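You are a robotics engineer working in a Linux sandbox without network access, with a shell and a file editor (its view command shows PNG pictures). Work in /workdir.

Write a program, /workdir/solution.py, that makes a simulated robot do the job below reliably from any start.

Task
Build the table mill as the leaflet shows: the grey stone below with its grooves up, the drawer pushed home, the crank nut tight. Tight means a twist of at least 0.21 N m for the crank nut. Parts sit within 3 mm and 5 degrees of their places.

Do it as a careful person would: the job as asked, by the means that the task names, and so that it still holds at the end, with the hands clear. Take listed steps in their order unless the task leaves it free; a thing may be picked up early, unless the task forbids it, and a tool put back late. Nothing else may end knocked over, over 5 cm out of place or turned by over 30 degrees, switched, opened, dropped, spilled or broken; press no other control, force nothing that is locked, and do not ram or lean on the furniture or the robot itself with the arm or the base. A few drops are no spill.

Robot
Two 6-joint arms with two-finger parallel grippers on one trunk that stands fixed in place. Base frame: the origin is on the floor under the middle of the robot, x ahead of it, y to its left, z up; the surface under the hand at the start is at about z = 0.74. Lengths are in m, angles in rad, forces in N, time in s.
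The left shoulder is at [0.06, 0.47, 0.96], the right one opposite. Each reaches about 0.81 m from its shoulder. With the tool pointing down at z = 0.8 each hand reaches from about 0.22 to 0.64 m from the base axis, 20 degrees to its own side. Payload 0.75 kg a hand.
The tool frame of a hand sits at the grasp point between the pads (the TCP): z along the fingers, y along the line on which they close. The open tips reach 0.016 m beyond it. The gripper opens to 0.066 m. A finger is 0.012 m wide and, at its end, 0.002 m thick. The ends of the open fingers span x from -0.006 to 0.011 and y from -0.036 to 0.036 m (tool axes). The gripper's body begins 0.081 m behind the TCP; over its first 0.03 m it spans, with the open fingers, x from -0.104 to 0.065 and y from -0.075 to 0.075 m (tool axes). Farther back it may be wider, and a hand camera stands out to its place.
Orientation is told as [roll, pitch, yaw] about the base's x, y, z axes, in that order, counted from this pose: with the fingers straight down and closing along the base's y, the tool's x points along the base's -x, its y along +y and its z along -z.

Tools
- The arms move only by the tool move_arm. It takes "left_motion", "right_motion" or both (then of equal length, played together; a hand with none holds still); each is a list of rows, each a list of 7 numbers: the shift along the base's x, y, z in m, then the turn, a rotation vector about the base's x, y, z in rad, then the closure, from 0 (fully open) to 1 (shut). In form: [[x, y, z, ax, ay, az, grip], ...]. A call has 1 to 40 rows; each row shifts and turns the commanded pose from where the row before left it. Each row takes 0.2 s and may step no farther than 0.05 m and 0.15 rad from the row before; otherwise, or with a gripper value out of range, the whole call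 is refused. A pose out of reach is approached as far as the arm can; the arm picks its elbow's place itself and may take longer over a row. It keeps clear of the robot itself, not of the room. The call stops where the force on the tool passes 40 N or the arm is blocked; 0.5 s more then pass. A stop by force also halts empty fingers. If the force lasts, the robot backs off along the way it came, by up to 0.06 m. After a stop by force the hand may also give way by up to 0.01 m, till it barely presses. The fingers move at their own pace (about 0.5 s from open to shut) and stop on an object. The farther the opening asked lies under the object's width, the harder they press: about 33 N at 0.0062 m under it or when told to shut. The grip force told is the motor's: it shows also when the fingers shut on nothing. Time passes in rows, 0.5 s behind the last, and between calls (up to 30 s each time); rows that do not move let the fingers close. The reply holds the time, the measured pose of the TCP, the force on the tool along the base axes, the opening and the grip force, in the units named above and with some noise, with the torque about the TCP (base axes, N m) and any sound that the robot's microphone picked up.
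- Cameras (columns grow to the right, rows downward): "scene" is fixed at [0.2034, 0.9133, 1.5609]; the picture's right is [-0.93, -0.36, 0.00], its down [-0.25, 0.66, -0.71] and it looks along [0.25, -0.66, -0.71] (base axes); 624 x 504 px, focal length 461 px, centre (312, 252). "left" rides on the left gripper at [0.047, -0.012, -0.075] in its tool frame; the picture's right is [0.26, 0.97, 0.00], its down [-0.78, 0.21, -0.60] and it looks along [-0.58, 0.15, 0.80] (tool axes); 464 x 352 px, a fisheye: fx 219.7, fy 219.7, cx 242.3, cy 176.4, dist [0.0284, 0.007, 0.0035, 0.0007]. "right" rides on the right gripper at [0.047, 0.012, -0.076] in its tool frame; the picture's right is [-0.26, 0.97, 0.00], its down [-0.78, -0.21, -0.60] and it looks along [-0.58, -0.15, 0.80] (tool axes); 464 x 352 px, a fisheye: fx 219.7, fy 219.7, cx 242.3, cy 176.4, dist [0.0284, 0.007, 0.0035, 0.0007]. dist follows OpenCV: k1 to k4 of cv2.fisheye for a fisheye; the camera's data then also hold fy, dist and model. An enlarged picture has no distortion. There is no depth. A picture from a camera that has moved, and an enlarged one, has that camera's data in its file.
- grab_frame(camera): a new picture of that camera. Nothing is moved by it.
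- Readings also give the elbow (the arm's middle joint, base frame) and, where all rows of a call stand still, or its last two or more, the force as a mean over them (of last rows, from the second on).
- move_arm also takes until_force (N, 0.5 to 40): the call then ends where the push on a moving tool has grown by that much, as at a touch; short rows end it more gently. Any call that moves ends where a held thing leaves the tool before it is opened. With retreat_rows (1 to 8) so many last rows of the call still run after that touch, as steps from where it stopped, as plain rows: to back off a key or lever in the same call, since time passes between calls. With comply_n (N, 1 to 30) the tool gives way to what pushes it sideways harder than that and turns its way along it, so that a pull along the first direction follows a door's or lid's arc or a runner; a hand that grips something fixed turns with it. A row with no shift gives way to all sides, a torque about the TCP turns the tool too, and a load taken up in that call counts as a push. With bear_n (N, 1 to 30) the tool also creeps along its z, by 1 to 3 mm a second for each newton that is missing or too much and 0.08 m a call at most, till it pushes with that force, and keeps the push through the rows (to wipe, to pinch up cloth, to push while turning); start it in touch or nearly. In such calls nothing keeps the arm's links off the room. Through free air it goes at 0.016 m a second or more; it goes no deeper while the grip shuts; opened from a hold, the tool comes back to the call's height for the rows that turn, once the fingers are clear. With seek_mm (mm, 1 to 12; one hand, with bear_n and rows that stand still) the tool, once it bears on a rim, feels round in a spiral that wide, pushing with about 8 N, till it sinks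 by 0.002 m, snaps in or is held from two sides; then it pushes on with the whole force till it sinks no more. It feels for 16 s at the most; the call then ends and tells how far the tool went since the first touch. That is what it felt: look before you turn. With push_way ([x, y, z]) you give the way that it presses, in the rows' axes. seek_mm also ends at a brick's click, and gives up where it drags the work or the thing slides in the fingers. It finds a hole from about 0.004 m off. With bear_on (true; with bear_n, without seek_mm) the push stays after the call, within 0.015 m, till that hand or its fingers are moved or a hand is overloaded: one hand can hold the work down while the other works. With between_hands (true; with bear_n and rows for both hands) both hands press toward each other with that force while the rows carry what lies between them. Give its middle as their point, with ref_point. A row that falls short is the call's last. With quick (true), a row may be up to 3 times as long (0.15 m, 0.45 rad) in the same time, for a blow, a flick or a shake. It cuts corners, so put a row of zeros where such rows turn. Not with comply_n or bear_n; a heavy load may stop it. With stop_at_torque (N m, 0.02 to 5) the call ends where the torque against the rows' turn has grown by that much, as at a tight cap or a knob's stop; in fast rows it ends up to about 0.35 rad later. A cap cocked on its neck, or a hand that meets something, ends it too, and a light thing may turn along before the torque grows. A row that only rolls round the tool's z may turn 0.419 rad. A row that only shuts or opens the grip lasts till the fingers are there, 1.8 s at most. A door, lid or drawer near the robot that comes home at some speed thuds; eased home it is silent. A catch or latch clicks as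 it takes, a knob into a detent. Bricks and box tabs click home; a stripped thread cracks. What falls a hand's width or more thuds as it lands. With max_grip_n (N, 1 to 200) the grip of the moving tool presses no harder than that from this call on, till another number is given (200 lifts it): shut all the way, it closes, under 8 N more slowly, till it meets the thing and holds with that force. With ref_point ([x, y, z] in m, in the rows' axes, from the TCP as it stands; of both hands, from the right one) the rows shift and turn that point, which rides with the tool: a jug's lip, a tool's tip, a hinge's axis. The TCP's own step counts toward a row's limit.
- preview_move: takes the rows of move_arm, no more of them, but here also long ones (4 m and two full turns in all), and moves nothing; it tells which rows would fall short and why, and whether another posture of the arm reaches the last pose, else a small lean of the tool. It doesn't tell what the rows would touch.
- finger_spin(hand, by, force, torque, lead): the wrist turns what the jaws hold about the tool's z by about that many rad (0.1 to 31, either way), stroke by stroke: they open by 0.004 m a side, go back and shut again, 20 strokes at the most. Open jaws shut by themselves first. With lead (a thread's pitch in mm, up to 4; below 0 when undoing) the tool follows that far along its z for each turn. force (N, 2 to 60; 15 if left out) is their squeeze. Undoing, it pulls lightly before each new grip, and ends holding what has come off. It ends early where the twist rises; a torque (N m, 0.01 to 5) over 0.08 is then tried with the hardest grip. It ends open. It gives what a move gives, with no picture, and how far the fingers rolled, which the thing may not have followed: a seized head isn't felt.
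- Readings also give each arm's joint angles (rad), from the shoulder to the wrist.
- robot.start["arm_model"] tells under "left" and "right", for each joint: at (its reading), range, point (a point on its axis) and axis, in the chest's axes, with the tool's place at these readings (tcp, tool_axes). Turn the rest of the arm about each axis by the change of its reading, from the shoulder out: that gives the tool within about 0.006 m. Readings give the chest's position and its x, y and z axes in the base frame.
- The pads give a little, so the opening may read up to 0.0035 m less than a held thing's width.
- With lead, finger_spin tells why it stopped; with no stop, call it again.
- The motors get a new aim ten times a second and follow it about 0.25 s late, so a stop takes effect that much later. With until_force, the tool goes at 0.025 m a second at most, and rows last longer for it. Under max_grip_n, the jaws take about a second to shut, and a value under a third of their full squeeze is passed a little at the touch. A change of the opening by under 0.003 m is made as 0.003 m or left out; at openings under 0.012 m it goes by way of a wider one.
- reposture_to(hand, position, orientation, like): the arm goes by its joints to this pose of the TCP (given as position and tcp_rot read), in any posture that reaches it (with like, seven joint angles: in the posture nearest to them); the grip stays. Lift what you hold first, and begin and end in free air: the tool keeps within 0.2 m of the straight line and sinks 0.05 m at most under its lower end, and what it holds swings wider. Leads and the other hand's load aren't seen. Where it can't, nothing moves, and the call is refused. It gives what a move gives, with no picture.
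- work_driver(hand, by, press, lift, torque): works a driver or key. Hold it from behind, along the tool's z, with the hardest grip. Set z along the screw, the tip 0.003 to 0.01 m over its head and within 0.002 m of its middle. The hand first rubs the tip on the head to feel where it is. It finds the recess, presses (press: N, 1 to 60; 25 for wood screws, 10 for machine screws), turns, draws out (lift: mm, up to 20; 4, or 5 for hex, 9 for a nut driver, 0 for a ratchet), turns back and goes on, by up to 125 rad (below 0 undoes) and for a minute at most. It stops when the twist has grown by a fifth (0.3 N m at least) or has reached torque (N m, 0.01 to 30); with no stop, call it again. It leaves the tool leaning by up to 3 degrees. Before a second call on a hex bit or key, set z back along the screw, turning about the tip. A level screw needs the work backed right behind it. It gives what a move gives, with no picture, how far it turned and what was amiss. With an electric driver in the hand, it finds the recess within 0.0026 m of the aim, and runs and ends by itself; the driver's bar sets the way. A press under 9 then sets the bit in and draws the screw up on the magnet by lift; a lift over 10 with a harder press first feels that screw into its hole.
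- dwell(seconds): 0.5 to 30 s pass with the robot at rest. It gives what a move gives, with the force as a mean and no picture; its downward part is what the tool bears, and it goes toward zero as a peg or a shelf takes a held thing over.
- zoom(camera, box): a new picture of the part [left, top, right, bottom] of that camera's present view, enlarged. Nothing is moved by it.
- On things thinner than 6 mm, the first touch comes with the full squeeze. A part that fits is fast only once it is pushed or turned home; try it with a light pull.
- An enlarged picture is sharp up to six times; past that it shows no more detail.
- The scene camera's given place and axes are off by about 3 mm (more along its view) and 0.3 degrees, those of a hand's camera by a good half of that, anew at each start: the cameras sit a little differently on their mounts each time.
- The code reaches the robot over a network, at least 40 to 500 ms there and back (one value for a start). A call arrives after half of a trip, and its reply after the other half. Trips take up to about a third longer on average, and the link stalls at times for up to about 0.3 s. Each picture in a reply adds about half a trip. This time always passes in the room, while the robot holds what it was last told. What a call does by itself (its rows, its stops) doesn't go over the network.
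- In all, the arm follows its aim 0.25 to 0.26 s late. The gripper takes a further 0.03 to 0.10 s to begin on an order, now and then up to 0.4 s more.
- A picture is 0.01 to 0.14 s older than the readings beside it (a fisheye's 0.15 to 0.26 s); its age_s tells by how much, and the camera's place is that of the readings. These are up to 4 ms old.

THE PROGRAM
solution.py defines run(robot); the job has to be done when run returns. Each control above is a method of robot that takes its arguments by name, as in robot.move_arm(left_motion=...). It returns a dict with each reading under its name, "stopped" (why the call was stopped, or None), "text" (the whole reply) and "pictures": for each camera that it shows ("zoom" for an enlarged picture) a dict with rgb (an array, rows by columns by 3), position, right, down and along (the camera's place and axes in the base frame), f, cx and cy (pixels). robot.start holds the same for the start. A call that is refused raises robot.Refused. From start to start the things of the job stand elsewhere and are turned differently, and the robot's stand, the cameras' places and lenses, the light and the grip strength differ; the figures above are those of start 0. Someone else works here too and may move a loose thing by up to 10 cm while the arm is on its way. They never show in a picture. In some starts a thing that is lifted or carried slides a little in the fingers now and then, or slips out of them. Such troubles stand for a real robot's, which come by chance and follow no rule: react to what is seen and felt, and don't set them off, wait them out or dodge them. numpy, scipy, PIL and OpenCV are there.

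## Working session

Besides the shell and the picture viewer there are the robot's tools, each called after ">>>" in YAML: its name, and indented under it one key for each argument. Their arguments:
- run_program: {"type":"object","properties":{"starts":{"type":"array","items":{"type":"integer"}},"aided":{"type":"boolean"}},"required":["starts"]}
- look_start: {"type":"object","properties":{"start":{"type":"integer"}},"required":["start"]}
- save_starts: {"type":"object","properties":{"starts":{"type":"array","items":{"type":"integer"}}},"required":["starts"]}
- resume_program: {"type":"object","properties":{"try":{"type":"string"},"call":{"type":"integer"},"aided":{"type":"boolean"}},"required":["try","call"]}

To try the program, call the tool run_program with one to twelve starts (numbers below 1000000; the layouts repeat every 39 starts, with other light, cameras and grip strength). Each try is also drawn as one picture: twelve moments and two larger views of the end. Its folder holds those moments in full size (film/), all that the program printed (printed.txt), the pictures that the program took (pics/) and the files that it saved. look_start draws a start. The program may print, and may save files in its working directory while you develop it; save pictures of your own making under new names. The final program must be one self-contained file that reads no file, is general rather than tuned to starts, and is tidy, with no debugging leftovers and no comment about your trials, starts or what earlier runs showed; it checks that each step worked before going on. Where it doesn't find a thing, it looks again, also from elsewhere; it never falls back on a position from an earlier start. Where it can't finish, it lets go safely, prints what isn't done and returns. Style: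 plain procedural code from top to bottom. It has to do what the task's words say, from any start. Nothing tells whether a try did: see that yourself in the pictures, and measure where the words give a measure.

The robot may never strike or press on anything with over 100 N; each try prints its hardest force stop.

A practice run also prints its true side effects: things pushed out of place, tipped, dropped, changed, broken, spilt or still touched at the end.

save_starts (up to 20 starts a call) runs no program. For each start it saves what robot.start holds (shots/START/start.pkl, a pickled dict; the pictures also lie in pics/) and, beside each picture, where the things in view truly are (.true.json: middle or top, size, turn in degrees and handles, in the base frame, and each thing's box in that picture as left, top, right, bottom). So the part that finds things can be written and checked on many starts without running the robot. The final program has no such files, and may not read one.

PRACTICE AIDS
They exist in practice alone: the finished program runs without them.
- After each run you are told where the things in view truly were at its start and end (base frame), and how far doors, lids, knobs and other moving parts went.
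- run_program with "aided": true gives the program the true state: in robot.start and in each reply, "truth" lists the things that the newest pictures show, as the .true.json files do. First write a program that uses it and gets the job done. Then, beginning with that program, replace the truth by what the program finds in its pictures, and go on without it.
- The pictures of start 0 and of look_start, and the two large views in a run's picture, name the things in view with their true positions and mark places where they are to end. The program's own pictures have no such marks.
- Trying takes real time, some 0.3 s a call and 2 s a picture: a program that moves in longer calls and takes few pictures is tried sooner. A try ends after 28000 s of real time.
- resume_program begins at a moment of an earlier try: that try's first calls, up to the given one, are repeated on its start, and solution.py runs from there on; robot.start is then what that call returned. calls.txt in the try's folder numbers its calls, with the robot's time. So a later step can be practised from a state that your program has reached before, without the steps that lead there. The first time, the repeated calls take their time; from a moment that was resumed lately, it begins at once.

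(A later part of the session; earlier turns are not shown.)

```bash
cd /workdir && cat src/40_arm.py src/50_look.py
```

```text
# ---------------------------------------------------------------- the arms

UPPER_ARM, FOREARM, HAND_LENGTH, ELBOW_BEND = 0.3058, 0.3000, 0.1997, 0.1960
FULL_OPENING = 0.066
TOOL_DOWN = np.diag([-1.0, 1.0, -1.0])
OTHER = dict(left='right', right='left')
JOINT_ENDS = np.array([[-3.0, -1.78, 0.25, -3.0, 0.03, -3.0], [3.0, 1.21, 3.05, 3.0, 2.18, 3.0]])
FRICTION = np.array([3.8, 11.0, 5.0, 2.5, 1.8, 3.0]) * 1e-3    # how far a joint trails its aim, rad
STIFFNESS = np.array([45, 130, 170, 35, 80, 12])               # N m / rad
SPRING = 450                                                   # of the tool, up and down, N / m
PACE = 0.005                                                   # a row's step near things, m

# What separates the true tool from its reading: six joint offsets, a shift of the arm, a shift of the tool, and a
# remainder (shift, turn) that holds only near the present posture.
ERROR_SPREAD = np.r_[0.010, 0.015, 0.015, [0.04] * 3, [0.008] * 3, [0.002] * 3, [0.0009] * 3, [0.003] * 3]

ARM = {}       # hand -> what is known of that arm
PLACE = {}     # name of a thing -> its pose
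RIG = {}       # the robot, the scene camera, and how far the job has got


class Setback(Exception):
    """A step did not go as meant, and has to be planned anew."""


class Slip(Setback):
    """The fingers lost what they gripped."""


def chain(hand, q):
    """The tool's pose, and the joints' places and axes, at joint angles q."""
    shoulder = ARM[hand]['shoulder']
    waist = rot_z(q[0])
    elbow = shoulder + waist @ rot_y(q[1] + ELBOW_BEND)[:, 2] * UPPER_ARM
    forearm = waist @ rot_y(q[1] + q[2])
    wrist = elbow + forearm[:, 2] * FOREARM
    rolled = forearm @ rot_z(q[3])
    R = rolled @ rot_y(q[4]) @ rot_z(q[5])
    return (pose(wrist + R[:, 2] * HAND_LENGTH, R), np.array([shoulder, shoulder, elbow, wrist, wrist, wrist]),
            np.array([UP, waist[:, 1], waist[:, 1], forearm[:, 2], rolled[:, 1], R[:, 2]]))


def solve(hand, p, R):
    """Joint angles for (arrays of) tool positions and orientations; out of reach, the arm is stretched."""
    w = p - R[..., 2] * HAND_LENGTH - ARM[hand]['shoulder']
    waist = np.arctan2(w[..., 1], w[..., 0])
    elbow = np.arccos(np.clip(((w * w).sum(-1) - UPPER_ARM ** 2 - FOREARM ** 2) / (2 * UPPER_ARM * FOREARM), -1, 1))
    upper = (np.arctan2(np.hypot(w[..., 0], w[..., 1]), w[..., 2])
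             - np.arctan2(FOREARM * np.sin(elbow), UPPER_ARM + FOREARM * np.cos(elbow)))
    c, s = np.cos(waist)[..., None], np.sin(waist)[..., None]
    out, y = c * R[..., 0, :] + s * R[..., 1, :], c * R[..., 1, :] - s * R[..., 0, :]
    c, s = np.cos(upper + elbow)[..., None], np.sin(upper + elbow)[..., None]
    x, z = c * out - s * R[..., 2, :], s * out + c * R[..., 2, :]
    return np.stack([waist, upper - ELBOW_BEND, elbow + ELBOW_BEND, np.arctan2(y[..., 2], x[..., 2]),
                     np.arccos(np.clip(z[..., 2], -1, 1)), np.arctan2(z[..., 1], -z[..., 0])], -1)


def jacobian(hand, q, point):
    _, places, axes = chain(hand, q)
    return np.c_[np.cross(axes, point - places), axes].T


def tool_pose(hand, q=None):
    """Where the tool truly is when the joints read q."""
    error = ARM[hand]['error']
    T = chain(hand, (ARM[hand]['q'] if q is None else q) + error[:6])[0]
    return pose(T[:3, 3] + error[6:9] + T[:3, :3] @ error[9:12] + error[12:15], rot(error[15:]) @ T[:3, :3])


def joints_for(hand, T):
    """What the joints read when the tool is truly at T (one pose or an array of them)."""
    error = ARM[hand]['error']
    R = rot(-error[15:]) @ T[..., :3, :3]
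    return solve(hand, T[..., :3, 3] - error[6:9] - R @ error[9:12] - error[12:15], R) - error[:6]


def hand_bodies(T, width, camera=True):
    fingers = [(m, T @ pose([0, side * width / 2, 0])) for side in (1, -1) for m in FINGER[side]]
    return fingers + [(PALM, T)] + [(CAMERA_MOUNT, T)] * camera


def link_bodies(hand, q):
    shoulder, _, elbow, wrist = chain(hand, q + ARM[hand]['error'][:6])[1][:4] + ARM[hand]['error'][6:9]
    return [(LINK, pose(a, turn_between(UP, unit(b - a)))) for a, b in ((shoulder, elbow), (elbow, wrist))]


def arm_bodies(hand, q=None):
    q = ARM[hand]['q'] if q is None else q
    return hand_bodies(tool_pose(hand, q), ARM[hand]['width']) + link_bodies(hand, q)


def carry_along(hand):
    if ARM[hand]['held']:
        PLACE[ARM[hand]['held']] = tool_pose(hand) @ ARM[hand]['in_hand']


def take_reading(hand, T):
    """Notes the tool's read pose. The error's remainder fades with the way that the arm has gone."""
    arm = ARM[hand]
    q = solve(hand, T[:3, 3], T[:3, :3])
    way = norm(q - arm['q'])
    keep = np.r_[np.ones(12), np.full(6, np.exp(-way / 0.7 - min(10 * way, 0.06)))]
    arm['error'] = arm['error'] * keep
    arm['doubt'] = arm['doubt'] * np.outer(keep, keep) + np.diag((1 - keep ** 2) * ERROR_SPREAD ** 2)
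    arm['q'] = q
    carry_along(hand)


def read_pose(reply, hand):
    turn = Rotation.from_euler('xyz', reply[hand + '_tcp_rot']).as_matrix()
    return pose(reply[hand + '_position'], turn @ TOOL_DOWN)


def note(reply):
    for hand, arm in ARM.items():
        take_reading(hand, read_pose(reply, hand))
        arm['width'] = reply[hand + '_width']
        force = reply.get(hand + '_mean force', reply[hand + '_wrist_force'])
        arm['wrench'] = np.r_[force, reply[hand + '_ft_torque']]


def connect(robot):
    RIG.update(robot=robot, scene=picture(robot.start['pictures']['scene']), mounted=[], lost={}, whim=0.0)
    for hand in OTHER:
        T = read_pose(robot.start, hand)
        lens = picture(robot.start['pictures'][hand])
        ARM[hand] = dict(shoulder=np.add(robot.start['chest position'], robot.start['arm_model'][hand]['point'][1]),
                         error=np.zeros(18), doubt=np.diag(ERROR_SPREAD ** 2), slack=np.zeros(6), grip=0.0, held=None,
                         lens=lens, told_mount=inv(T) @ lens['T'], mount=inv(T) @ lens['T'])
        ARM[hand]['q'] = ARM[hand]['aim'] = solve(hand, T[:3, 3], T[:3, :3])
    note(robot.start)


# ---------------------------------------------------------------- moving

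def stretch(hand, a, b):
    """About how far any point of the hand goes between two postures."""
    way = difference(chain(hand, a)[0], chain(hand, b)[0])
    return max(norm(way[:3]) + 0.12 * norm(way[3:]), 0.12 * np.abs(a - b).max())


def send(hand, aims, rest=0, **options):
    """Leads the motors' aim through these joint angles. Returns why the arm stopped early, if it did."""
    arm = ARM[hand]
    before = chain(hand, arm['aim'])[0]
    rows = []
    for aim in aims:
        aim = np.clip(aim, *JOINT_ENDS)
        T = chain(hand, aim)[0]
        step = difference(T, before)
        count = int(max(norm(step[:3]) / 0.049, norm(step[3:]) / 0.148)) + 1
        rows += [[*(step / count).tolist(), arm['grip']]] * count
        before, arm['aim'] = T, aim
    rows += [[0, 0, 0, 0, 0, 0, arm['grip']]] * rest
    for first in range(0, len(rows), 40):
        reply = RIG['robot'].move_arm(**{hand + '_motion': rows[first:first + 40]}, **options)
        note(reply)
        if reply['stopped'] or 'out of reach' in reply['text']:
            arm.update(aim=arm['q'], slack=np.zeros(6))
            return reply['stopped'] or 'is at the end of its reach'
    return None


def halt_if(hand, stopped):
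    if stopped:
        raise (Slip if 'left the tool' in stopped else Setback)(f'the {hand} arm {stopped.split(";")[0]}')


def follow(hand, path, rest=0, **options):
    """Takes the joints through the path, allowing for their friction."""
    arm = ARM[hand]
    at, aim, aims = arm['q'], arm['aim'], []
    for q in path:
        step = q - at
        slack = np.clip(arm['slack'] + step * FRICTION / 0.0005, -FRICTION, FRICTION)
        aim = aim + step + slack - arm['slack']
        aims.append(aim)
        at, arm['slack'] = q, slack
    halt_if(hand, send(hand, aims, rest, **options))


def set_opening(hand, width, **options):
    ARM[hand]['grip'] = float(np.clip(1 - width / FULL_OPENING, 0, 1))
    send(hand, [], 1, **options)


def relax(hand, joints=1):
    """Shifts the motors' aim until the tool, where it stands, presses no more. joints: which of them yield."""
    arm = ARM[hand]
    for _ in range(2):
        J = jacobian(hand, arm['q'], chain(hand, arm['q'])[0][:3, 3])
        send(hand, [arm['aim'] + joints * 0.75 * (J.T @ arm['wrench']) / STIFFNESS], 2)
    arm['slack'] = arm['slack'] * (1 - joints)


def miss(hand, T, point=(0, 0, 0)):
    """Shift of a point of the tool, and turn, that are left to reach T."""
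    return difference(T @ pose(point), tool_pose(hand) @ pose(point))


def nudge(hand, T, point=(0, 0, 0), askew=0.022):
    """One short move that takes a point of the tool to where it is at T. The arm makes small turns inexactly, so
    unless the tool is more askew than that, the aim is only shifted, by what does best against the friction."""
    arm, left = ARM[hand], miss(hand, T, point)
    q, aim, slack = arm['q'], arm['aim'], arm['slack']
    if norm(left[3:]) > askew:
        follow(hand, np.linspace(q, joints_for(hand, T), int(norm(left[:3]) / PACE) + 2)[1:], 1)
        return
    aimed = chain(hand, aim)[0]
    effect = jacobian(hand, q, apply(chain(hand, q)[0], point))
    cause = np.linalg.inv(jacobian(hand, aim, aimed[:3, 3]))[:, :3]
    rng = np.random.default_rng(0)
    bands = FRICTION * rng.uniform(0.8, 1.3, (24, 6))
    slacks = bands * np.clip(1.1 * slack / FRICTION + 0.2 * rng.normal(size=(24, 6)), -1, 1)
    shift = left[:3]
    for spread in (6, 3, 1.5, 0.7, 0.3):
        shifts = shift + spread * MM * np.r_[np.zeros((1, 3)), rng.normal(size=(200, 3))]
        leads = slacks + (shifts @ cause.T)[:, None]
        misses = ((leads - np.clip(leads, -bands, bands)) @ effect.T - left) * [1, 1, 0.5, 0.02, 0.02, 0.02]
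        shift = shifts[(misses ** 2).sum((1, 2)).argmin()]
    shares = np.linspace(0, 1, int(norm(left[:3]) / PACE) + 2)[1:, None]
    halt_if(hand, send(hand, [solve(hand, p, aimed[:3, :3]) for p in aimed[:3, 3] + shares * shift], 1))
    moved, asked = arm['q'] - q, arm['aim'] - aim
    arm['slack'] = np.where((moved * asked > 0) & (np.abs(moved) > 0.005), np.sign(moved) * FRICTION,
                            np.clip(slack + asked - moved, -FRICTION, FRICTION))


def settle(hand, T, within=1.0 * MM, point=(0, 0, 0), tries=6, askew=0.022):
    """Brings the tool to T, so that this point of it is right to within that much sideways."""
    for _ in range(tries):
        left = miss(hand, T, point)
        if norm(left[3:]) < askew and norm(left[:3] * [1, 1, 0.4]) < within:
            return
        nudge(hand, T, point, askew)


def slide(hand, T, stride=0.012, push=4.0, point=(0, 0, 0), askew=0.035):
    """Moves a point of the tool straight to where it is at T, stride by stride, unless something holds it back with
    about that force. Returns how much of the way is left."""
    way = miss(hand, T, point)[:3]
    length, direction = norm(way), unit(way)
    done, behind = 0.0, 0.0
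    for _ in range(int(length / stride) + 14):
        goal = min(done + stride, length)
        nudge(hand, shifted(T, (goal - length) * direction), point, askew)
        before, done = done, length - miss(hand, T, point)[:3] @ direction
        behind = behind + goal - done if done - before < 0.6 * (goal - before) else 0.0
        if done > length - 1.2 * MM or behind * SPRING > push:
            break
    return length - done


# ---------------------------------------------------------------- looking

FIXTURES = ('base', 'mat', 'rack', 'block')


def kind(name):
    return name.rstrip('1234')


def bodies_of(names):
    return [(MESH[kind(name)], PLACE[name]) for name in names]


def all_but(*names):
    return bodies_of(name for name in PLACE if name not in names)


def holder(name):
    return next((hand for hand, arm in ARM.items() if arm['held'] == name), None)


def forget(name):
    RIG['lost'][name] = middle(name)
    del PLACE[name]


def middle(name):
    return apply(PLACE[name], MESH[kind(name)]['centre'])


def robot_in_view(camera):
    """The robot's bodies that can hide something from that camera."""
    found = [(PEDESTAL, pose(arm['shoulder'])) for arm in ARM.values()]
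    for hand, arm in ARM.items():
        found += hand_bodies(tool_pose(hand), arm['width'], False) if hand == camera else arm_bodies(hand)
    return found


def lens_of(camera):
    """A stand-in for the picture that the camera would take now."""
    if camera == 'scene':
        return RIG['scene']
    return dict(ARM[camera]['lens'], T=tool_pose(camera) @ ARM[camera]['mount'])


def snap(camera, target=None, radius=0.0):
    """A new picture, enlarged round the target if one is given. None if the target is out of view."""
    if target is None:
        pic = picture(RIG['robot'].grab_frame(camera=camera)['pictures'][camera])
    else:
        lens = lens_of(camera)
        size = np.array(lens['valid'].shape[::-1])
        if not in_view(lens, target):
            return None
        u = project(lens, target)
        half = np.maximum(radius / norm(target - lens['T'][:3, 3]) * lens['f'] * size / size[1], size / 12)
        frame = np.r_[np.maximum(u - half, 0), np.minimum(u + half, size)]
        pic = picture(RIG['robot'].zoom(camera=camera, box=frame.tolist())['pictures']['zoom'])
    if camera != 'scene':
        take_reading(camera, pic['T'] @ inv(ARM[camera]['told_mount']))
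    pic.update(T=lens_of(camera)['T'], camera=camera, robot=robot_in_view(camera))
    return pic


def calibrate(pic, unsure=()):
    """Finds from the things at rest where a hand's camera truly was, and so the errors of its arm."""
    hand, arm = pic['camera'], ARM[pic['camera']]
    unsure = [name for name in PLACE if name in unsure or holder(name)]
    T = tool_pose(hand)
    at = T[:3, 3]
    J = np.c_[jacobian(hand, arm['q'] + arm['error'][:6], at - arm['error'][6:9]), np.eye(6, 3),
              np.r_[T[:3, :3], np.zeros((3, 3))], np.eye(6)]
    C = J @ arm['doubt'] @ J.T
    prior = np.linalg.cholesky(C)
    fit = align([pic], all_but(*unsure), bodies_of(unsure), at, prior, enough=0.42)
    if fit['score'] < 0.25 or fit['support'] < 20:
        return False
    gain, info = arm['doubt'] @ J.T, fit['info'] / 3
    arm['error'] = arm['error'] - gain @ np.linalg.solve(C, prior @ fit['z'])
    arm['doubt'] = arm['doubt'] - gain @ np.linalg.solve(np.eye(6) + info @ C, info) @ gain.T
    arm['doubt'] = (arm['doubt'] + arm['doubt'].T) / 2
    carry_along(hand)
    pic.update(T=lens_of(hand)['T'], robot=robot_in_view(hand))
    return True


def calibrate_mount(hand, shots):
    """Finds from the fingertips how the camera sits on the hand. shots: pairs of picture and opening."""
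    mount = ARM[hand]['mount']
    for width in sorted({round(w, 3) for _, w in shots}, reverse=True):
        pics = [dict(pic, T=mount, robot=[]) for pic, w in shots if round(w, 3) == width]
        tips = hand_bodies(np.eye(4), width)[0:4:2]
        fit = align(pics, tips, [], mount[:3, 3], spread_of(1.8 * MM, 0.003))
        if fit['score'] > 0.3:
            mount = inv(fit['motion']) @ mount
    ARM[hand]['mount'] = mount


def share_seen(camera, name):
    """How much of the thing nothing hides from that camera."""
    lens = lens_of(camera)
    points = apply(PLACE[name], dots(MESH[kind(name)], 6 * MM))
    covered = hidden(lens['T'][:3, 3], points, all_but(name) + robot_in_view(camera))
    return np.mean(~covered & in_view(lens, points))


def views(name, hand, cameras=()):
    """Pictures of a thing from the hand at work, if any, and, enlarged, from those other cameras that see it."""
    pics = []
    if hand:
        pics.append(snap(hand))
        calibrate(pics[0], [name])
    for camera in cameras:
        if share_seen(camera, name) > 0.15:
            pic = snap(camera, middle(name), MESH[kind(name)]['radius'] + 0.045)
            if pic and (camera == 'scene' or calibrate(pic, [name])):
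                pics.append(pic)
    return pics


def check_base():
    """Sees how far the base, with what is on it, has slid. Returns whether it was made out."""
    names = ['base'] + RIG['mounted']
    pic = snap('scene', apply(PLACE['base'], [-0.02, -0.03, 0.05]), 0.16)
    for widen in (1, 4, 12):
        fit = align([pic], bodies_of(names), all_but(*names), PLACE['base'][:3, 3],
                    widen * spread_of([3 * MM, 3 * MM, 0], [0, 0, 0.015]), enough=0.5)
        if fit['score'] > 0.45 and fit['count'] > 150:
            PLACE.update({name: fit['motion'] @ PLACE[name] for name in names})
            return True
    return False


def fitted(name, T, pics, prior, centre, enough):
    """The thing's best pose near T, and how well the pictures bear it out."""
    fit = align(pics, [(MESH[kind(name)], T)], all_but(name), centre, prior, enough)
    return fit['score'] * min(fit['count'] / 30, 1), fit['motion'] @ T


def facing(name, T, pics):
    """The pose T; for a loose drawer, which looks alike from both ends, turned round if its knob is seen so."""
    def knob_seen(X):
        fit = refine(pics, [(MESH['knob'], X)], all_but('drawer') + [(MESH['drawer'], X)], X[:3, 3],
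                     spread_of(0.3 * MM, 0), np.zeros(6), (1.2,))
        return fit['support'] - 0.25 * fit['count']

    turned = T @ pose([13.6 * MM, 0, 0], HALF_TURN)
    return turned if name == 'drawer' and not holder(name) and knob_seen(turned) > knob_seen(T) + 2 else T


def measure(name, pics, prior, centre=None, enough=0.66, motions=()):
    """Fits a thing to the pictures, and notes its new pose if it agrees with them. Where it agrees poorly, the fit
    is tried again farther afield, also after each of the motions."""
    centre = middle(name) if centre is None else centre
    score, T = fitted(name, PLACE[name], pics, prior, centre, enough)
    if score < 0.5:
        far = max((fitted(name, motion @ PLACE[name], pics, 4 * prior, centre, 1) for motion in (np.eye(4), *motions)),
                  key=lambda f: f[0])
        if far[0] > max(score + 0.06, 0.45):
            score, T = far
    if score < 0.36:
        return False
    PLACE[name] = facing(name, T, pics)
    if holder(name):
        ARM[holder(name)]['in_hand'] = inv(tool_pose(holder(name))) @ T
    return True


def confirm(name, pics, prior):
    """Measures a thing that ought to be there."""
    if not measure(name, pics, prior):
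        if not holder(name):
            forget(name)
        raise Setback(f'the {kind(name)} is not where it should be')
```

```bash
cd /workdir && cat src/60_plan.py
```

```text
# ---------------------------------------------------------------- room and reach

LEAST = np.array([-2.2, -1.2, 0.50, -2.6, 0.15, -2.95])
MOST = np.array([2.2, 1.19, 2.85, 2.6, 2.12, 2.95])
EASE = np.array([0.2, 0.1, 0.15, 0.3, 0.12, 0.15])      # how far from its limits a joint is at ease
BACK_OFF = 0.045


def tree(m):
    if 'tree' not in m:
        m['tree'] = cKDTree(dots(m, 0.375 * m['grain']))
    return m['tree']


def off_platform(points):
    """How far the points are from the robot's own platform, less the margin that the arms keep from it."""
    out = points[..., [0, 2]] - [0.18, 0.83]
    return norm(np.maximum(out, 0)) - 0.014


def gap(moving, fixed, most=0.012, floor=False):
    """The least distance, up to most, between two lists of bodies; with floor, also to table, mat and platform."""
    points = [apply(T, dots(m, m['grain'])) for m, T in moving]
    sizes = [np.full(len(p), 0.4 * m['grain'] - 0.5 * MM) for p, (m, _) in zip(points, moving)]
    centres = np.array([apply(T, m['centre']) for m, T in moving])
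    radii = np.array([m['radius'] for m, _ in moving])
    if floor:
        for p, size in zip(points, sizes):
            if p[:, 2].min() < MAT_TOP + most + size[0]:
                under = np.hypot(p[:, 2] - MAT_TOP, norm(beyond_mat(p)))
                most = min(most, np.minimum(under, p[:, 2] - TABLE_TOP).min() - size[0])
            most = min(most, off_platform(p).min())
    for m, T in fixed:
        near = np.nonzero(norm(centres - apply(T, m['centre'])) < radii + m['radius'] + most)[0]
        if len(near) and most > 0:
            p = (np.concatenate([points[i] for i in near]) - T[:3, 3]) @ T[:3, :3]
            size = np.concatenate([sizes[i] for i in near])
            close = (np.abs(p - m['centre']) - m['half']).max(1) < most + size
            if close.any():
                distance = tree(m).query(p[close], distance_upper_bound=most + size[close].max())[0]
                most = min(most, (distance - size[close]).min())
    return most


def fixed_bodies(*but):
    return all_but('mat', *but) + [(PEDESTAL, pose(arm['shoulder'])) for arm in ARM.values()]


def strain(hand, T):
    """How awkward it is for the arm to hold each pose; infinite where it can't."""
    q = joints_for(hand, T)
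    room = np.minimum(q - LEAST, MOST - q)
    cost = 5 * np.exp(-np.abs(room) / EASE).sum(-1) + 0.1 * q[..., 3] ** 2 + 0.02 * q[..., 5] ** 2
    return np.where((room > 0).all(-1), cost, np.inf)


def cheapest(costs, check, tries):
    """The option with the least sum of its cost and of what check(index) adds, which is dear to ask.
    check returns a cost and a result; so does this. After setbacks the choice is varied by RIG['whim']."""
    ranks = costs + RIG['whim'] * np.random.default_rng(round(10 * RIG['whim'])).random(costs.shape)
    least, best = np.inf, (np.inf, None)
    for i in np.argsort(ranks, axis=None)[:tries]:
        if ranks.flat[i] >= least - 0.15:
            break
        more, result = check(*np.unravel_index(i, costs.shape))
        if ranks.flat[i] + more < least:
            least, best = ranks.flat[i] + more, (costs.flat[i] + more, result)
    return best


def tightness(distance):
    return 6 * np.exp(-distance / (2.5 * MM)) if distance > 1.2 * MM else np.inf


# ---------------------------------------------------------------- grasps

def twins(name):
    """The turns that leave a part looking the same."""
    fold = FOLD[kind(name)]
    return np.array([pose(R=rot_z(2 * np.pi * k / fold)) for k in range(fold)])


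def jaw_range(points, side, half):
    """How far in and out one finger can go from this half opening, and how far up it it first touches."""
    x, y, up = points[:, 0] / MM, side * points[:, 1] / MM, 16 - points[:, 2] / MM
    on = (up > 0) & (up < 97) & (x > np.maximum(-1.6 - 0.365 * up, -28)) & (x < np.minimum(8.5 + 0.22 * up, 29))
    inner, outer = y[on] - np.minimum(0.1 * up[on], 6), y[on] - np.minimum(1 + 0.47 * up[on], 27)
    within = outer < half
    if not within.any():
        return np.inf, 0, 0
    first = np.where(within, inner, -np.inf).argmax()
    return inner[first], outer[~within].min(initial=33), up[on][first]


def grasps(name):
    """The ways to hold a part: the tool's pose in the part's frame, the width, the opening, and a cost."""
    m = MESH[kind(name)]
    if 'grasps' in m:
        return m['grasps']
    found = []
    for centre, heading_, width, depth, cost in PINCHES[kind(name)]:
        centre = np.array(centre) * MM
        points = tree(m).data[norm(tree(m).data - centre) < 0.105]
        y = rot_z(heading_ * DEG)[:, 0]
        for angle in np.arange(-180, 180, 7.5) * DEG:
            for closing in (y, -y):
                z = rot(y * angle) @ -UP
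                G = pose(centre, np.c_[np.cross(closing, z), closing, z]) @ pose([-2.5 * MM, 0, (depth - 16) * MM])
                local = apply(inv(G), points)
                (a, a_out, a_up), (b, b_out, b_up) = [jaw_range(local, side, width / 2 + 3) for side in (1, -1)]
                spare = min(a_out - a, b_out - b)
                if abs(a + b - width) > 3.5 or max(a_up, b_up) > 26 or spare < 3.5:
                    continue
                G = G @ pose([0, (a - b) / 2 * MM, 0])
                opening = (a + b + 2 * min(0.55 * spare if spare < 12 else spare, 7)) * MM
                if gap(hand_bodies(G, opening)[4:], [(m, np.eye(4))]) > 4 * MM:
                    found.append((G, (a + b) * MM, opening, cost + 4 * np.exp(-spare / 3)))
    m['grasps'] = dict(zip(('G', 'width', 'opening', 'cost'), map(np.array, zip(*found))))
    return m['grasps']


def tilt_cost(name, T):
    heavy = kind(name) in ('bed', 'runner', 'case')
    return (6.0 if heavy else 1.0) * np.arccos(np.clip(-T[..., 2, 2], -1, 1)) ** 2


def over_floor(T):
    """Whether the hand, roughly, stays off the table and the platform at each pose."""
    corners = np.array([(x, side * y, z) for x, y, z in ((3, 2, 16), (65, 24, -70), (-105, 23, -81), (0, 76, -81))
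                        for side in (-1, 1)]) * MM
    points = np.swapaxes(T[..., :3, :3] @ corners.T + T[..., :3, 3:], -1, -2)
    return np.minimum(points[..., 2] - TABLE_TOP, off_platform(points)).min(-1) > 1 * MM


def hold_costs(hand, name, T, rise):
    """The cost of holding the part with the tool at each pose, and that much higher."""
    cost = np.maximum(strain(hand, T), strain(hand, shifted(T, rise * UP))) + tilt_cost(name, T)
    return np.where(over_floor(T), cost, np.inf)


def way_out(hand, T, opening, part, others):
    """The best way for the open hand to leave T or come to it: a cost for its narrowness, and the shift."""
    fore = link_bodies(hand, joints_for(hand, T))[1:]
    here = gap(hand_bodies(T, opening) + fore, others, floor=True)
    best = np.inf, None
    for away in (unit(UP - T[:3, 2]), UP, -T[:3, 2]):
        cost = tightness(here) + 0.3 * strain(hand, shifted(T, away * BACK_OFF))
        least, near = here, 2.5 * MM
        for share in (0.15, 0.4, 0.7, 1):
            if cost < best[0] - 0.2:
                bodies = hand_bodies(shifted(T, away * share * BACK_OFF), opening)
                least, near = gap(bodies, others, least, True), gap(bodies, [part], near)
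                cost = (tightness(least) + tightness(near + 1 * MM) - tightness(3.5 * MM)
                        + 0.3 * strain(hand, shifted(T, away * BACK_OFF)))
        if cost < best[0] - 0.2 and gap(bodies, [part]) > 5 * MM:
            best = cost, away * BACK_OFF
    return best


def hold_of(hand):
    return ARM[hand]['in_hand'], ARM[hand]['width']


def plan_setting(hand, name, seats, rise, hold=None):
    """How the hand can lower the part from that high onto one of the seats, and leave.
    hold: the part's pose in the hand and its width there, if not the present ones."""
    in_hand, width = hold or hold_of(hand)
    T = seats @ inv(in_hand)
    others = fixed_bodies(name)

    def check(k):
        part = MESH[kind(name)], seats[k]
        for spare in (0.011, 0.007, 0.004):
            opening = np.clip(width + spare, 0.0125, FULL_OPENING)
            if gap(hand_bodies(T[k], opening)[:4], others, 3 * MM) == 3 * MM:
                break
        cost, away = way_out(hand, T[k], opening, part, others)
        if cost < np.inf:
            cost += tightness(min(gap(hand_bodies(shifted(T[k], share * rise * UP), width), others)
                                  for share in (0.3, 0.65, 1))) / 2
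        return cost, dict(seat=seats[k], opening=opening, away=away)

    return cheapest(hold_costs(hand, name, T, rise), check, 8)


def finishing(name, seats, rise):
    """For each hand and grasp, the cost of setting the part on a seat: a lower bound, and a way to ask exactly."""
    g = grasps(name)
    bound = {hand: hold_costs(hand, name, seats[:, None] @ g['G'], rise).min(0) + g['cost'] for hand in ARM}
    known = {}

    def exactly(hand, i):
        if (hand, i) not in known:
            known[hand, i] = plan_setting(hand, name, seats, rise, (inv(g['G'][i]), g['width'][i]))[0] + g['cost'][i]
        return known[hand, i]

    return bound, exactly


def plan_taking(hand, name, i, at, others):
    """How the hand can take the part, which lies at that pose, with grasp i."""
    g = grasps(name)
    T = at @ twins(name) @ g['G'][i]

    def check(k):
        cost, away = way_out(hand, T[k], g['opening'][i], (MESH[kind(name)], at), others)
        return cost, dict(hand=hand, G=inv(at) @ T[k], width=g['width'][i], opening=g['opening'][i], away=away)

    return cheapest(hold_costs(hand, name, T, 0.04), check, 10)


def taking_bounds(hand, name, at):
    """Lower bounds of plan_taking's cost for poses of the part (first axes) and grasps (last axis)."""
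    T = at[..., None, None, :, :] @ (twins(name)[:, None] @ grasps(name)['G'])
    return hold_costs(hand, name, T, 0.04).min(-2)


def plan_direct(name, at, finish, tries=60):
    """The best way to take the part so that the same hand can set it in its place."""
    bound, exactly = finish
    hands, others = list(ARM), fixed_bodies(name)
    costs = np.array([taking_bounds(hand, name, at) + bound[hand] for hand in hands])

    def check(h, i):
        cost, taking = plan_taking(hands[h], name, i, at, others)
        return cost + (exactly(hands[h], i) if taking else 0) - costs[h, i], taking

    return cheapest(costs, check, tries)


def plan_handover(giver, name, finish, hold):
    """Where in the air the other hand can take the part over so that it can then set it in its place."""
    (bound, exactly), (in_hand, width) = finish, hold
    taker, g, m = OTHER[giver], grasps(name), MESH[kind(name)]
    useful = [i for i in np.argsort(bound[taker])[:70] if bound[taker][i] < bound[taker].min() + 3]
    if not useful:
        return np.inf, None
    side, opening = 1 if giver == 'left' else -1, min(width + 0.012, FULL_OPENING)
    tools = np.array([pose([x, side * y, z], rot_z(side * az * DEG) @ rot_y(-tilt * DEG) @ TOOL_DOWN @ rot_z(roll * DEG))
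                      for x, y, z in ((0.30, 0.04, 1.0), (0.36, 0.06, 1.04)) for az in (-110, -85, -60, -35)
                      for tilt in (15, 40, 65) for roll in range(0, 360, 45)])
    giving = strain(giver, tools) + 0.5 * np.array([lean(T @ in_hand) for T in tools]) ** 2
    holds = (twins(name)[::2 if FOLD[kind(name)] == ROUND else 1, None] @ g['G'][useful]).reshape(-1, 4, 4)
    which = np.tile(useful, len(holds) // len(useful))
    own = hand_bodies(inv(in_hand), opening)
    backs = np.array([[0, 0, -20], [0, 0, -95], [-75, 0, -100], [0, 60, -95], [0, -60, -95]]) * MM
    apart = norm((holds[:, None, :3, :3] @ backs[..., None])[..., None, :, 0] + holds[:, None, None, :3, 3]
                 - apply(inv(in_hand), backs)).min((1, 2))
    crowding = np.where(apart > 0.04, 8 * np.exp(-apart / 0.04), np.inf)
    costs = giving[:, None] + strain(taker, (tools @ in_hand)[:, None] @ holds) + bound[taker][which] + crowding
    others, between = fixed_bodies(name), {}

    def check(t, k):
        i, at = which[k], tools[t] @ in_hand
        if k not in between:
            between[k] = min(gap(hand_bodies(holds[k] @ pose([0, 0, -back]), g['opening'][i]), own, 0.04)
                             for back in (0, 0.02))
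        if between[k] < 0.012 or exactly(taker, i) == np.inf:
            return np.inf, None
        T = at @ holds[k]
        first = hand_bodies(tools[t], opening) + link_bodies(giver, joints_for(giver, tools[t]))[1:]
        second = hand_bodies(T, g['opening'][i]) + link_bodies(taker, joints_for(taker, T))[1:]
        if gap(first + second + [(m, at)], others, 0.04, True) < 0.035:
            return np.inf, None
        coming, away = way_out(taker, T, g['opening'][i], (m, at), first)
        leaving, back = way_out(giver, tools[t], opening, (m, at), second)
        cost = coming + leaving + exactly(taker, i) - bound[taker][i] + 8 * np.exp(-between[k] / 0.012)
        return cost, dict(tool=tools[t], opening=opening, away=back,
                          taking=dict(hand=taker, G=holds[k], width=g['width'][i], opening=g['opening'][i], away=away))

    costs[costs > np.partition(costs, 2, axis=0)[2]] = np.inf
    return cheapest(costs, check, 300)


def leg_stands():
    """The holes in which a leg can stand: those of the rack, then those of the base."""
    return np.array([PLACE['rack'] @ pose([0, 0.075 - 0.05 * k, 0]) for k in range(4)]
                    + [PLACE['base'] @ pose(np.array([x, y, 45]) * MM) for x, y in LEG_HOLES])


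def free_spots(name, reach):
    """Spots on the mat with that much room round them, and a cost for the want of more."""
    spots = grid(apply(PLACE['mat'], [-0.07, -0.1, 0]), 0.42, 0.03)
    rim = np.array([R[:, 0] for R in QUARTERS]) * reach * 0.8
    spots = spots[norm(beyond_mat(spots[:, None] + rim)).max(1) == 0]
    taken = cKDTree(np.concatenate([apply(T, dots(body, 8 * MM)) for body, T in fixed_bodies(name)])[:, :2])
    room = taken.query(spots[:, :2])[0] - reach
    return spots[room > 0.005], 3 * np.exp(-room[room > 0.005] / 0.015)


def free_places(name):
    """Where the part can be put down upright (turns, places), and a cost for the want of room there."""
    m = MESH[kind(name)]
    if kind(name) in ('leg', 'spindle'):
        filled = [T[:3, 3] for body, T in all_but(name) if body is m]
        holes = leg_stands() if kind(name) == 'leg' else [PLACE['block']]
        holes = [T for T in holes if all(norm(T[:3, 3] - p) > 0.01 for p in filled)]
        return np.array(holes).reshape(-1, 4, 4) @ twins(name)[:, None], 3
    spots, crowding = free_spots(name, norm(m['V'][:, :2] - m['mass_centre'][:2]).max())
    return np.array([laid(m, rot_z(yaw * DEG), spots) for yaw in range(0, 360, 30)]), crowding


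def plan_staging(hand, name, finish, hold):
    """Where the hand can put the part down so that it can be taken anew and set in its place."""
    (seats, crowding), in_hand = free_places(name), hold[0]
    if not seats.size:
        return np.inf, None
    setting = hold_costs(hand, name, seats @ inv(in_hand), 0.04) + crowding
    best = np.argsort(setting, axis=0)[:2]
    seats = np.take_along_axis(seats, best[..., None, None], 0).reshape(-1, 4, 4)
    setting = np.take_along_axis(setting, best, 0).ravel()
    bounds = np.array([min((taking_bounds(h, name, seat) + finish[0][h]).min() for h in ARM) if cost < 8 else np.inf
                       for seat, cost in zip(seats, setting)])

    def check(k):
        cost, plan = plan_setting(hand, name, seats[k:k + 1], 0.04, hold)
        if plan:
            cost += plan_direct(name, seats[k], finish, 20)[0] - bounds[k]
        return cost - hold_costs(hand, name, seats[k] @ inv(in_hand), 0.04), plan

    return cheapest(setting + bounds, check, 6)


def plan_passing(hand, name, finish, hold=None):
    """The better of handing the part over and of putting it down for a new grasp."""
    hold = hold or hold_of(hand)
    cost, plan = plan_handover(hand, name, finish, hold)
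    if cost > 8:
        staged, staging = plan_staging(hand, name, finish, hold)
        if staged < cost:
            return staged, staging
    return cost, plan


def plan_fetching(name, seats, rise):
    """How to take the part from where it lies: for one hand's work if that is easy enough, else to pass it on."""
    finish = finishing(name, seats, rise)
    best = plan_direct(name, PLACE[name], finish)
    if best[0] < 9:
        return best
    hands, others, g = list(ARM), fixed_bodies(name), grasps(name)
    costs = np.array([taking_bounds(hand, name, PLACE[name]) + g['cost'] for hand in hands])
    costs += 0.8 * np.random.default_rng(0).random(costs.shape)
    asked = 0
    for h, i in zip(*np.unravel_index(np.argsort(costs, axis=None)[:80], costs.shape)):
        if costs[h, i] + 4 > best[0] or asked >= (5 if best[1] else 12):
            break
        cost, taking = plan_taking(hands[h], name, i, PLACE[name], others)
        if cost + 4 < best[0]:
            cost += g['cost'][i] + plan_passing(hands[h], name, finish, (inv(taking['G']), taking['width']))[0] + 1
            asked += 1
            if cost < best[0]:
                best = cost, taking
    return best


# ---------------------------------------------------------------- ways through the air

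def load_bodies(hand, q):
    """What of the arm can run into things, with the part that it holds."""
    arm = ARM[hand]
    T = tool_pose(hand, q)
    held = [(MESH[kind(arm['held'])], T @ arm['in_hand'])] if arm['held'] else []
    return hand_bodies(T, arm['width']) + link_bodies(hand, q)[1:] + held


def plan_way(hand, goal):
    """Postures through which the arm gets to the goal clear of everything; None if none are found."""
    start = ARM[hand]['q']
    others = fixed_bodies(ARM[hand]['held']) + arm_bodies(OTHER[hand])
    ends = [(q, gap(load_bodies(hand, q), others, 0.03, True)) for q in (start, goal)]

    def clear(a, b):
        shares = np.linspace(0, 1, int(stretch(hand, a, b) / 0.015) + 2)[1:]
        for share in np.random.default_rng(0).permutation(shares):
            q = a + share * (b - a)
            need = min(0.028, *[0.8 * room - 1 * MM + 0.25 * stretch(hand, q, end) for end, room in ends])
            if need > 0 and gap(load_bodies(hand, q), others, need, True) < need:
                return False
        return True

    def drawn_back(q, up, back):
        T = chain(hand, q)[0]
        for pull in np.arange(back, back + 0.2, 0.02):
            drawn = solve(hand, T[:3, 3] + up * UP - pull * rot_z(q[0])[:, 0], T[:3, :3])
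            if drawn[2] > min(q[2], 0.7):
                break
        return np.clip(drawn, np.minimum(LEAST, q), np.maximum(MOST, q))

    if clear(start, goal):
        return [goal]
    shifts = [(up, back) for up in (0, 0.03, 0.07, 0.12, 0.18, 0.25) for back in (0, 0.06, 0.14)]
    rng = np.random.default_rng(0)
    for attempt in range(3):
        sides = []
        for end in (start, goal):
            vias = [drawn_back(end, *s) + attempt * rng.normal(size=6) * [0.15, 0.05, 0.05, 0.1, 0.1, 0.2]
                    for s in shifts]
            sides.append([q for q in vias if q[2] > 0.4 and clear(end, q)])
        pairs = sorted(((a, b) for a in sides[0] for b in sides[1]),
                       key=lambda p: stretch(hand, start, p[0]) + stretch(hand, *p) + stretch(hand, p[1], goal))
        for a, b in pairs:
            if clear(a, b):
                return [a, b, goal]
    return None


def posed_bodies(hand, poses, width):
    """The bodies of the hand and forearm at each of the poses."""
    return [body for T in poses for body in hand_bodies(T, width) + link_bodies(hand, joints_for(hand, T))]


def plan_lookout(hand, points, busy, sight, steep=0.45):
    """A pose, well clear of the busy bodies, from which the hand's camera sees the points from across that sight,
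    looking down about so steeply (the sine)."""
    target, arm = points.mean(0), ARM[hand]
    turns = np.array([rot_z(az * DEG) @ rot_y(-tilt * DEG) @ TOOL_DOWN @ rot_z(roll * DEG) for az in range(-150, 151, 15)
                      for tilt in (0, 15, 30, 50) for roll in (0, 90, 180, 270)])
    looks = turns @ [-0.68, 0, 0.73]
    distances = np.array([0.22, 0.28, 0.35, 0.45])[:, None]
    T = np.tile(np.eye(4), (len(distances), len(turns), 1, 1))
    T[..., :3, :3] = turns
    T[..., :3, 3] = target - distances[..., None] * looks - turns @ arm['mount'][:3, 3]
    costs = (strain(hand, T) + 5 * distances + 2 * (looks @ sight) ** 2 + 4 * (looks[:, 2] + steep) ** 2
             + 0.3 * norm(joints_for(hand, T) - arm['q']))
    costs[T[..., 2, 3] < MAT_TOP + 0.09] = np.inf
    others = fixed_bodies() + busy

    def check(d, k):
        bodies = posed_bodies(hand, [T[d, k]], FULL_OPENING)
        if gap(bodies[:6] + bodies[7:], others, 0.05, True) < 0.05:
            return np.inf, None
        unseen = hidden(apply(T[d, k], arm['mount'][:3, 3]), points, others).mean()
        return 4 * unseen + hidden(RIG['scene']['T'][:3, 3], points, bodies).mean(), T[d, k]

    return cheapest(costs, check, 150)[1]
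```

```bash
cd /workdir && cat src/70_act.py
```

```text
# ---------------------------------------------------------------- taking and setting down

TIPS = np.array([2.5, 0, 10]) * MM      # between the fingertips, in the tool's frame
SHUT = 1.2 * MM                         # fingers that read less hold nothing
HOVER = 1.0 * MM                        # how far over its seat a part is let go


def choose_home(hand):
    """A folded posture in which the arm hides little of the table from the scene camera."""
    side = 1 if hand == 'left' else -1
    waists = np.array([-1.4, 1.1, 1.5, 1.9])
    homes = [pose(ARM[hand]['shoulder'], rot_z(side * waist)) @ pose([0.3, 0, 0.17], TOOL_DOWN) for waist in waists]
    spots = np.concatenate([grid([0.47, y], 0.21, 0.03) for y in (-0.2, 0.1, 0.4)])
    hides = [hidden(RIG['scene']['T'][:3, 3], spots, posed_bodies(hand, [T], FULL_OPENING)).mean() for T in homes]
    ARM[hand]['home'] = cheapest(20 * np.array(hides) + 0.1 * waists, lambda k: (0, homes[k]), 1)[1]


def go_home(hand):
    travel(hand, ARM[hand]['home'])


def travel(hand, T):
    """Takes the tool to T through free air."""
    vias, other = plan_way(hand, joints_for(hand, T)), OTHER[hand]
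    if vias is None and not ARM[other]['held'] and norm(miss(other, ARM[other]['home'])[:3]) > 0.05:
        pass_through(other, plan_way(other, joints_for(other, ARM[other]['home'])))
        vias = plan_way(hand, joints_for(hand, T))
    pass_through(hand, vias)


def pass_through(hand, vias):
    if vias is None:
        raise Setback(f'there is no clear way for the {hand} arm')
    at, path = ARM[hand]['q'], []
    for q in vias:
        shares = np.linspace(0, 1, int(stretch(hand, at, q) / (0.022 if ARM[hand]['held'] else 0.03)) + 3)[1:]
        path += [at + (q - at) * s * s * (3 - 2 * s) for s in shares]
        at = q
    follow(hand, path, 1)


def make_room(hand, busy):
    """Gets the idle hand out of the way of the busy bodies."""
    if gap(arm_bodies(hand), busy, 0.045) < 0.045:
        go_home(hand)


def sees(hand, points, busy, sight):
    """Whether the hand's camera has a good view of the points from where it is, and from across that sight."""
    T = lens_of(hand)['T']
    look = points.mean(0) - T[:3, 3]
    covered = hidden(T[:3, 3], points, fixed_bodies() + busy + hand_bodies(tool_pose(hand), FULL_OPENING, False))
    return unit(look) @ T[:3, 2] > 0.85 and norm(look) < 0.42 and abs(unit(look) @ sight) < 0.75 and covered.mean() < 0.3


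def stand_by(hand, busy, points, sight):
    """Takes the idle hand, if it can, to where it sees the points and is clear of the busy bodies."""
    if not sees(hand, points, busy, sight):
        T = plan_lookout(hand, points, busy + arm_bodies(OTHER[hand]), sight)
        vias = None if T is None else plan_way(hand, joints_for(hand, T))
        if vias:
            ARM[hand]['grip'] = 0.0
            pass_through(hand, vias)


def check_hold(hand, cameras=(), scale=1.0):
    """Sees how the part sits in the hand. It can shift between the fingers, and swivel about their closing line."""
    name, T = ARM[hand]['held'], tool_pose(hand)
    if ARM[hand]['width'] < SHUT:
        raise Setback(f'the {kind(name)} has slipped out of the {hand} hand')
    tips = apply(T, TIPS)
    prior = np.kron(np.eye(2), T[:3, :3]) @ spread_of([2 * MM, 1 * MM, 2 * MM], [0.025, 0.05, 0.03])
    swivels = [twist(np.r_[0, 0, 0, angle * T[:3, 1]], tips) for angle in (-1.2, -0.8, -0.4, 0.4, 0.8, 1.2)]
    if not measure(name, views(name, hand, cameras), scale * prior, tips, motions=swivels):
        raise Setback(f'the {kind(name)} is not to be made out in the {hand} hand')


def has_moved(T, before):
    way = difference(T, before)
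    return norm(way[:3]) > 0.01 or norm(way[3:]) > 0.2


def reach_round(name, taking, prior):
    """Brings the open hand from nearby round the part, guided by its camera."""
    hand, away, planned = taking['hand'], taking['away'], PLACE[name]
    for cameras, share in ((['scene'], 0.4), ([], 0)):
        confirm(name, views(name, hand, cameras), prior * (1 if cameras else 0.5))
        if has_moved(PLACE[name], planned):
            raise Setback(f'the {kind(name)} has moved')
        T = PLACE[name] @ taking['G']
        if share:
            settle(hand, shifted(T, 0.9 * away), 3 * MM, TIPS, 3, 0.016)
            left = slide(hand, shifted(T, share * away), 0.015, point=TIPS)
        else:
            settle(hand, shifted(T, 0.35 * away), 1.8 * MM, TIPS, 3, 0.035)
            left = slide(hand, T, 0.007, point=TIPS, askew=0.05)
        if left > 3.5 * MM:
            raise Setback(f'the {hand} hand met something on its way to the {kind(name)}')
    settle(hand, T, 1.2 * MM, TIPS, 3, 0.05)


def back_away(hand, opening, away):
    """Opens the fingers and draws them clear."""
    T = tool_pose(hand)
    set_opening(hand, opening)
    slide(hand, shifted(T, 0.3 * away), 0.007, point=TIPS, askew=0.06)
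    slide(hand, shifted(T, away), 0.018, point=TIPS, askew=0.06)


def close_on(name, taking, prior):
    """Takes hold of the part, from the mat or from the other hand."""
    hand, arm, giver = taking['hand'], ARM[taking['hand']], holder(name)
    arm['grip'] = float(max(0, 1 - taking['opening'] / FULL_OPENING))
    near = shifted(PLACE[name] @ taking['G'], taking['away'])
    travel(hand, near)
    try:
        reach_round(name, taking, prior)
        in_hand = inv(tool_pose(hand)) @ PLACE[name]
        set_opening(hand, 0)
        if abs(arm['width'] - taking['width'] + 1.5 * MM) > 4 * MM or arm['width'] < SHUT:
            raise Setback(f'the {hand} hand missed the {kind(name)}')
    except Setback:
        back_away(hand, taking['opening'], taking['away'] * np.clip(norm(miss(hand, near)[:3]) / BACK_OFF, 0.2, 1))
        raise
    in_hand[1, 3] = inv(taking['G'])[1, 3]
    if giver:
        ARM[giver]['held'] = None
    arm.update(held=name, in_hand=in_hand)
    carry_along(hand)


def lift(hand, height):
    point = ARM[hand]['in_hand'][:3, 3] if ARM[hand]['held'] else TIPS
    return slide(hand, shifted(tool_pose(hand), height * UP), 0.012, 20, point, 0.06)


def take(name, taking, rise):
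    hand, T = taking['hand'], PLACE[name] @ taking['G']
    make_room(OTHER[hand], posed_bodies(hand, [T, shifted(T, taking['away'])], taking['opening']))
    close_on(name, taking, lying_prior(name, PLACE[name]))
    lift(hand, rise)
    check_hold(hand, ['scene'])


def hand_over(giver, plan):
    name, taker, planned = ARM[giver]['held'], OTHER[giver], ARM[giver]['in_hand']
    part = MESH[kind(name)], plan['tool'] @ planned
    make_room(taker, posed_bodies(giver, [plan['tool']], FULL_OPENING) + [part])
    travel(giver, plan['tool'])
    settle(giver, plan['tool'], 4 * MM, tries=2, askew=0.04)
    check_hold(giver, ['scene'])
    if not has_moved(ARM[giver]['in_hand'], planned):
        close_on(name, plan['taking'], spread_of(2.5 * MM, 0.025))
        relax(giver)
        back_away(giver, plan['opening'], plan['away'])
        check_hold(taker, [giver])


def set_down(hand, plan, clear, entry, aside=0):
    """Lowers the held part onto its seat. From clear upward it is free of everything; at entry its fit begins, so
    far aside of the seat. Leaves it in the hand if it has slid there so that the plan no longer holds."""
    arm, name, seat, planned = ARM[hand], ARM[hand]['held'], plan['seat'], ARM[hand]['in_hand']
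    m, cameras, (span, askew) = MESH[kind(name)], [OTHER[hand], 'scene'], FITS[kind(name)]
    last, drop = (-1.5 * MM, 0.9 * MM) if kind(name) in SLIM else (HOVER, 3.2 * MM)

    def tool_at(height, shift=0):
        return shifted(seat, height * UP + shift) @ inv(arm['in_hand'])

    def foot():
        return arm['in_hand'][:3, 3]

    def height():
        """Of the fit's highest point over the seat."""
        return (PLACE[name] - seat)[2, 3] + span * MM * lean(inv(seat) @ PLACE[name])

    def enter(lead, bias):
        settle(hand, tool_at(entry + 9 * MM, lead), 2 * MM, foot(), 4, min(askew, 0.025))
        slide(hand, tool_at(entry + 3 * MM, lead), 0.004, point=foot(), askew=1.25 * askew)
        settle(hand, tool_at(entry + 2 * MM, lead), 1.0 * MM, foot(), 4, 1.25 * askew)
        slide(hand, tool_at(max(entry - 10 * MM, HOVER), bias), 0.005, 5, foot(), 0.08)
        check_hold(hand, cameras)
        return height() < max(entry - 5 * MM, 3.2 * MM)

    def at_rest(leeway):
        off = difference(PLACE[name], seat)
        return max(norm(off[:2]) / (1.1 * MM), height() / drop, norm(off[3:]) / askew) < 1 + leeway

    def come_to_rest(leeway):
        for tries in range(4):
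            if at_rest(tries * leeway):
                return True
            if (PLACE[name] - seat)[2, 3] > 3 * MM:
                slide(hand, tool_at(HOVER), 0.005, 5, foot(), 1.5 * askew)
            settle(hand, tool_at(last), 0.9 * MM, foot(), 3, 0.75 * askew)
            check_hold(hand, cameras, 0.5)
        return at_rest(4 * leeway)

    busy = posed_bodies(hand, [tool_at(0), tool_at(clear + 0.03), shifted(tool_at(0), plan['away'])], plan['opening'])
    make_room(OTHER[hand], busy)
    travel(hand, tool_at(clear + 0.03))
    stand_by(OTHER[hand], busy, apply(shifted(seat, entry * UP), dots(m, 0.012)),
             unit(apply(seat, m['centre']) - apply(tool_at(0), arm['mount'][:3, 3])))
    check_hold(hand, cameras)
    if has_moved(arm['in_hand'], planned):
        return
    settle(hand, tool_at(clear + 0.022), 2.5 * MM, foot(), 4, 0.014)
    slide(hand, tool_at(entry + 12 * MM), 0.01, point=foot())
    bias = np.zeros(3)
    for attempt in range(7):
        check_hold(hand, cameras, 0.5)
        if has_moved(arm['in_hand'], planned):
            lift(hand, clear - entry + 0.02)
            return
        lead = aside + bias + rot_z(2.4 * attempt)[:, 0] * (attempt > 2) * 1.3 * MM
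        if not enter(lead, bias):
            off = (PLACE[name] - seat)[:3, 3] - aside
            bias = np.clip(0.7 * bias - 0.5 * off * [1, 1, 0], -1.5 * MM, 1.5 * MM)
        elif come_to_rest((0.07 if kind(name) in SLIM else 0.25) * (1 + attempt)):
            break
        relax(hand)
        slide(hand, tool_at(entry + 14 * MM, aside), 0.008, 10, foot())
    else:
        raise Setback(f'the {kind(name)} does not go onto its seat')
    relax(hand, np.eye(6)[0])
    arm['held'] = None
    PLACE[name][2, 3] = seat[2, 3]
    back_away(hand, plan['opening'], plan['away'])
    confirm(name, views(name, hand, cameras), spread_of([2 * MM, 2 * MM, 2 * MM], 0.025))


def put_away(hand):
    """Lowers what the hand holds onto a free spot of the mat, however it lies in the fingers, and lets go."""
    arm, name = ARM[hand], ARM[hand]['held']
    m, R = MESH[kind(name)], PLACE[name][:3, :3]
    spots, crowding = free_spots(name, m['radius'] + 0.01)
    seats = np.array([laid(m, rot_z(yaw * DEG) @ lie, spots) for lie in rests(name) + [R] for yaw in range(0, 360, 30)])
    costs = hold_costs(hand, name, seats @ inv(arm['in_hand']), 0.05) + crowding + 2 * (1 - seats[..., 2, 2])

    def check(i, k):
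        return plan_setting(hand, name, seats[i, k:k + 1], 0.05)

    plan = cheapest(costs, check, 40)[1]
    if plan is None:
        raise Setback(f'there is no place to put the {kind(name)} down')
    T = plan['seat'] @ inv(arm['in_hand'])
    travel(hand, shifted(T, 0.06 * UP))
    slide(hand, shifted(T, -0.02 * UP), 0.006, 3, TIPS)
    relax(hand)
    arm['held'] = None
    back_away(hand, plan['opening'], plan['away'])
```

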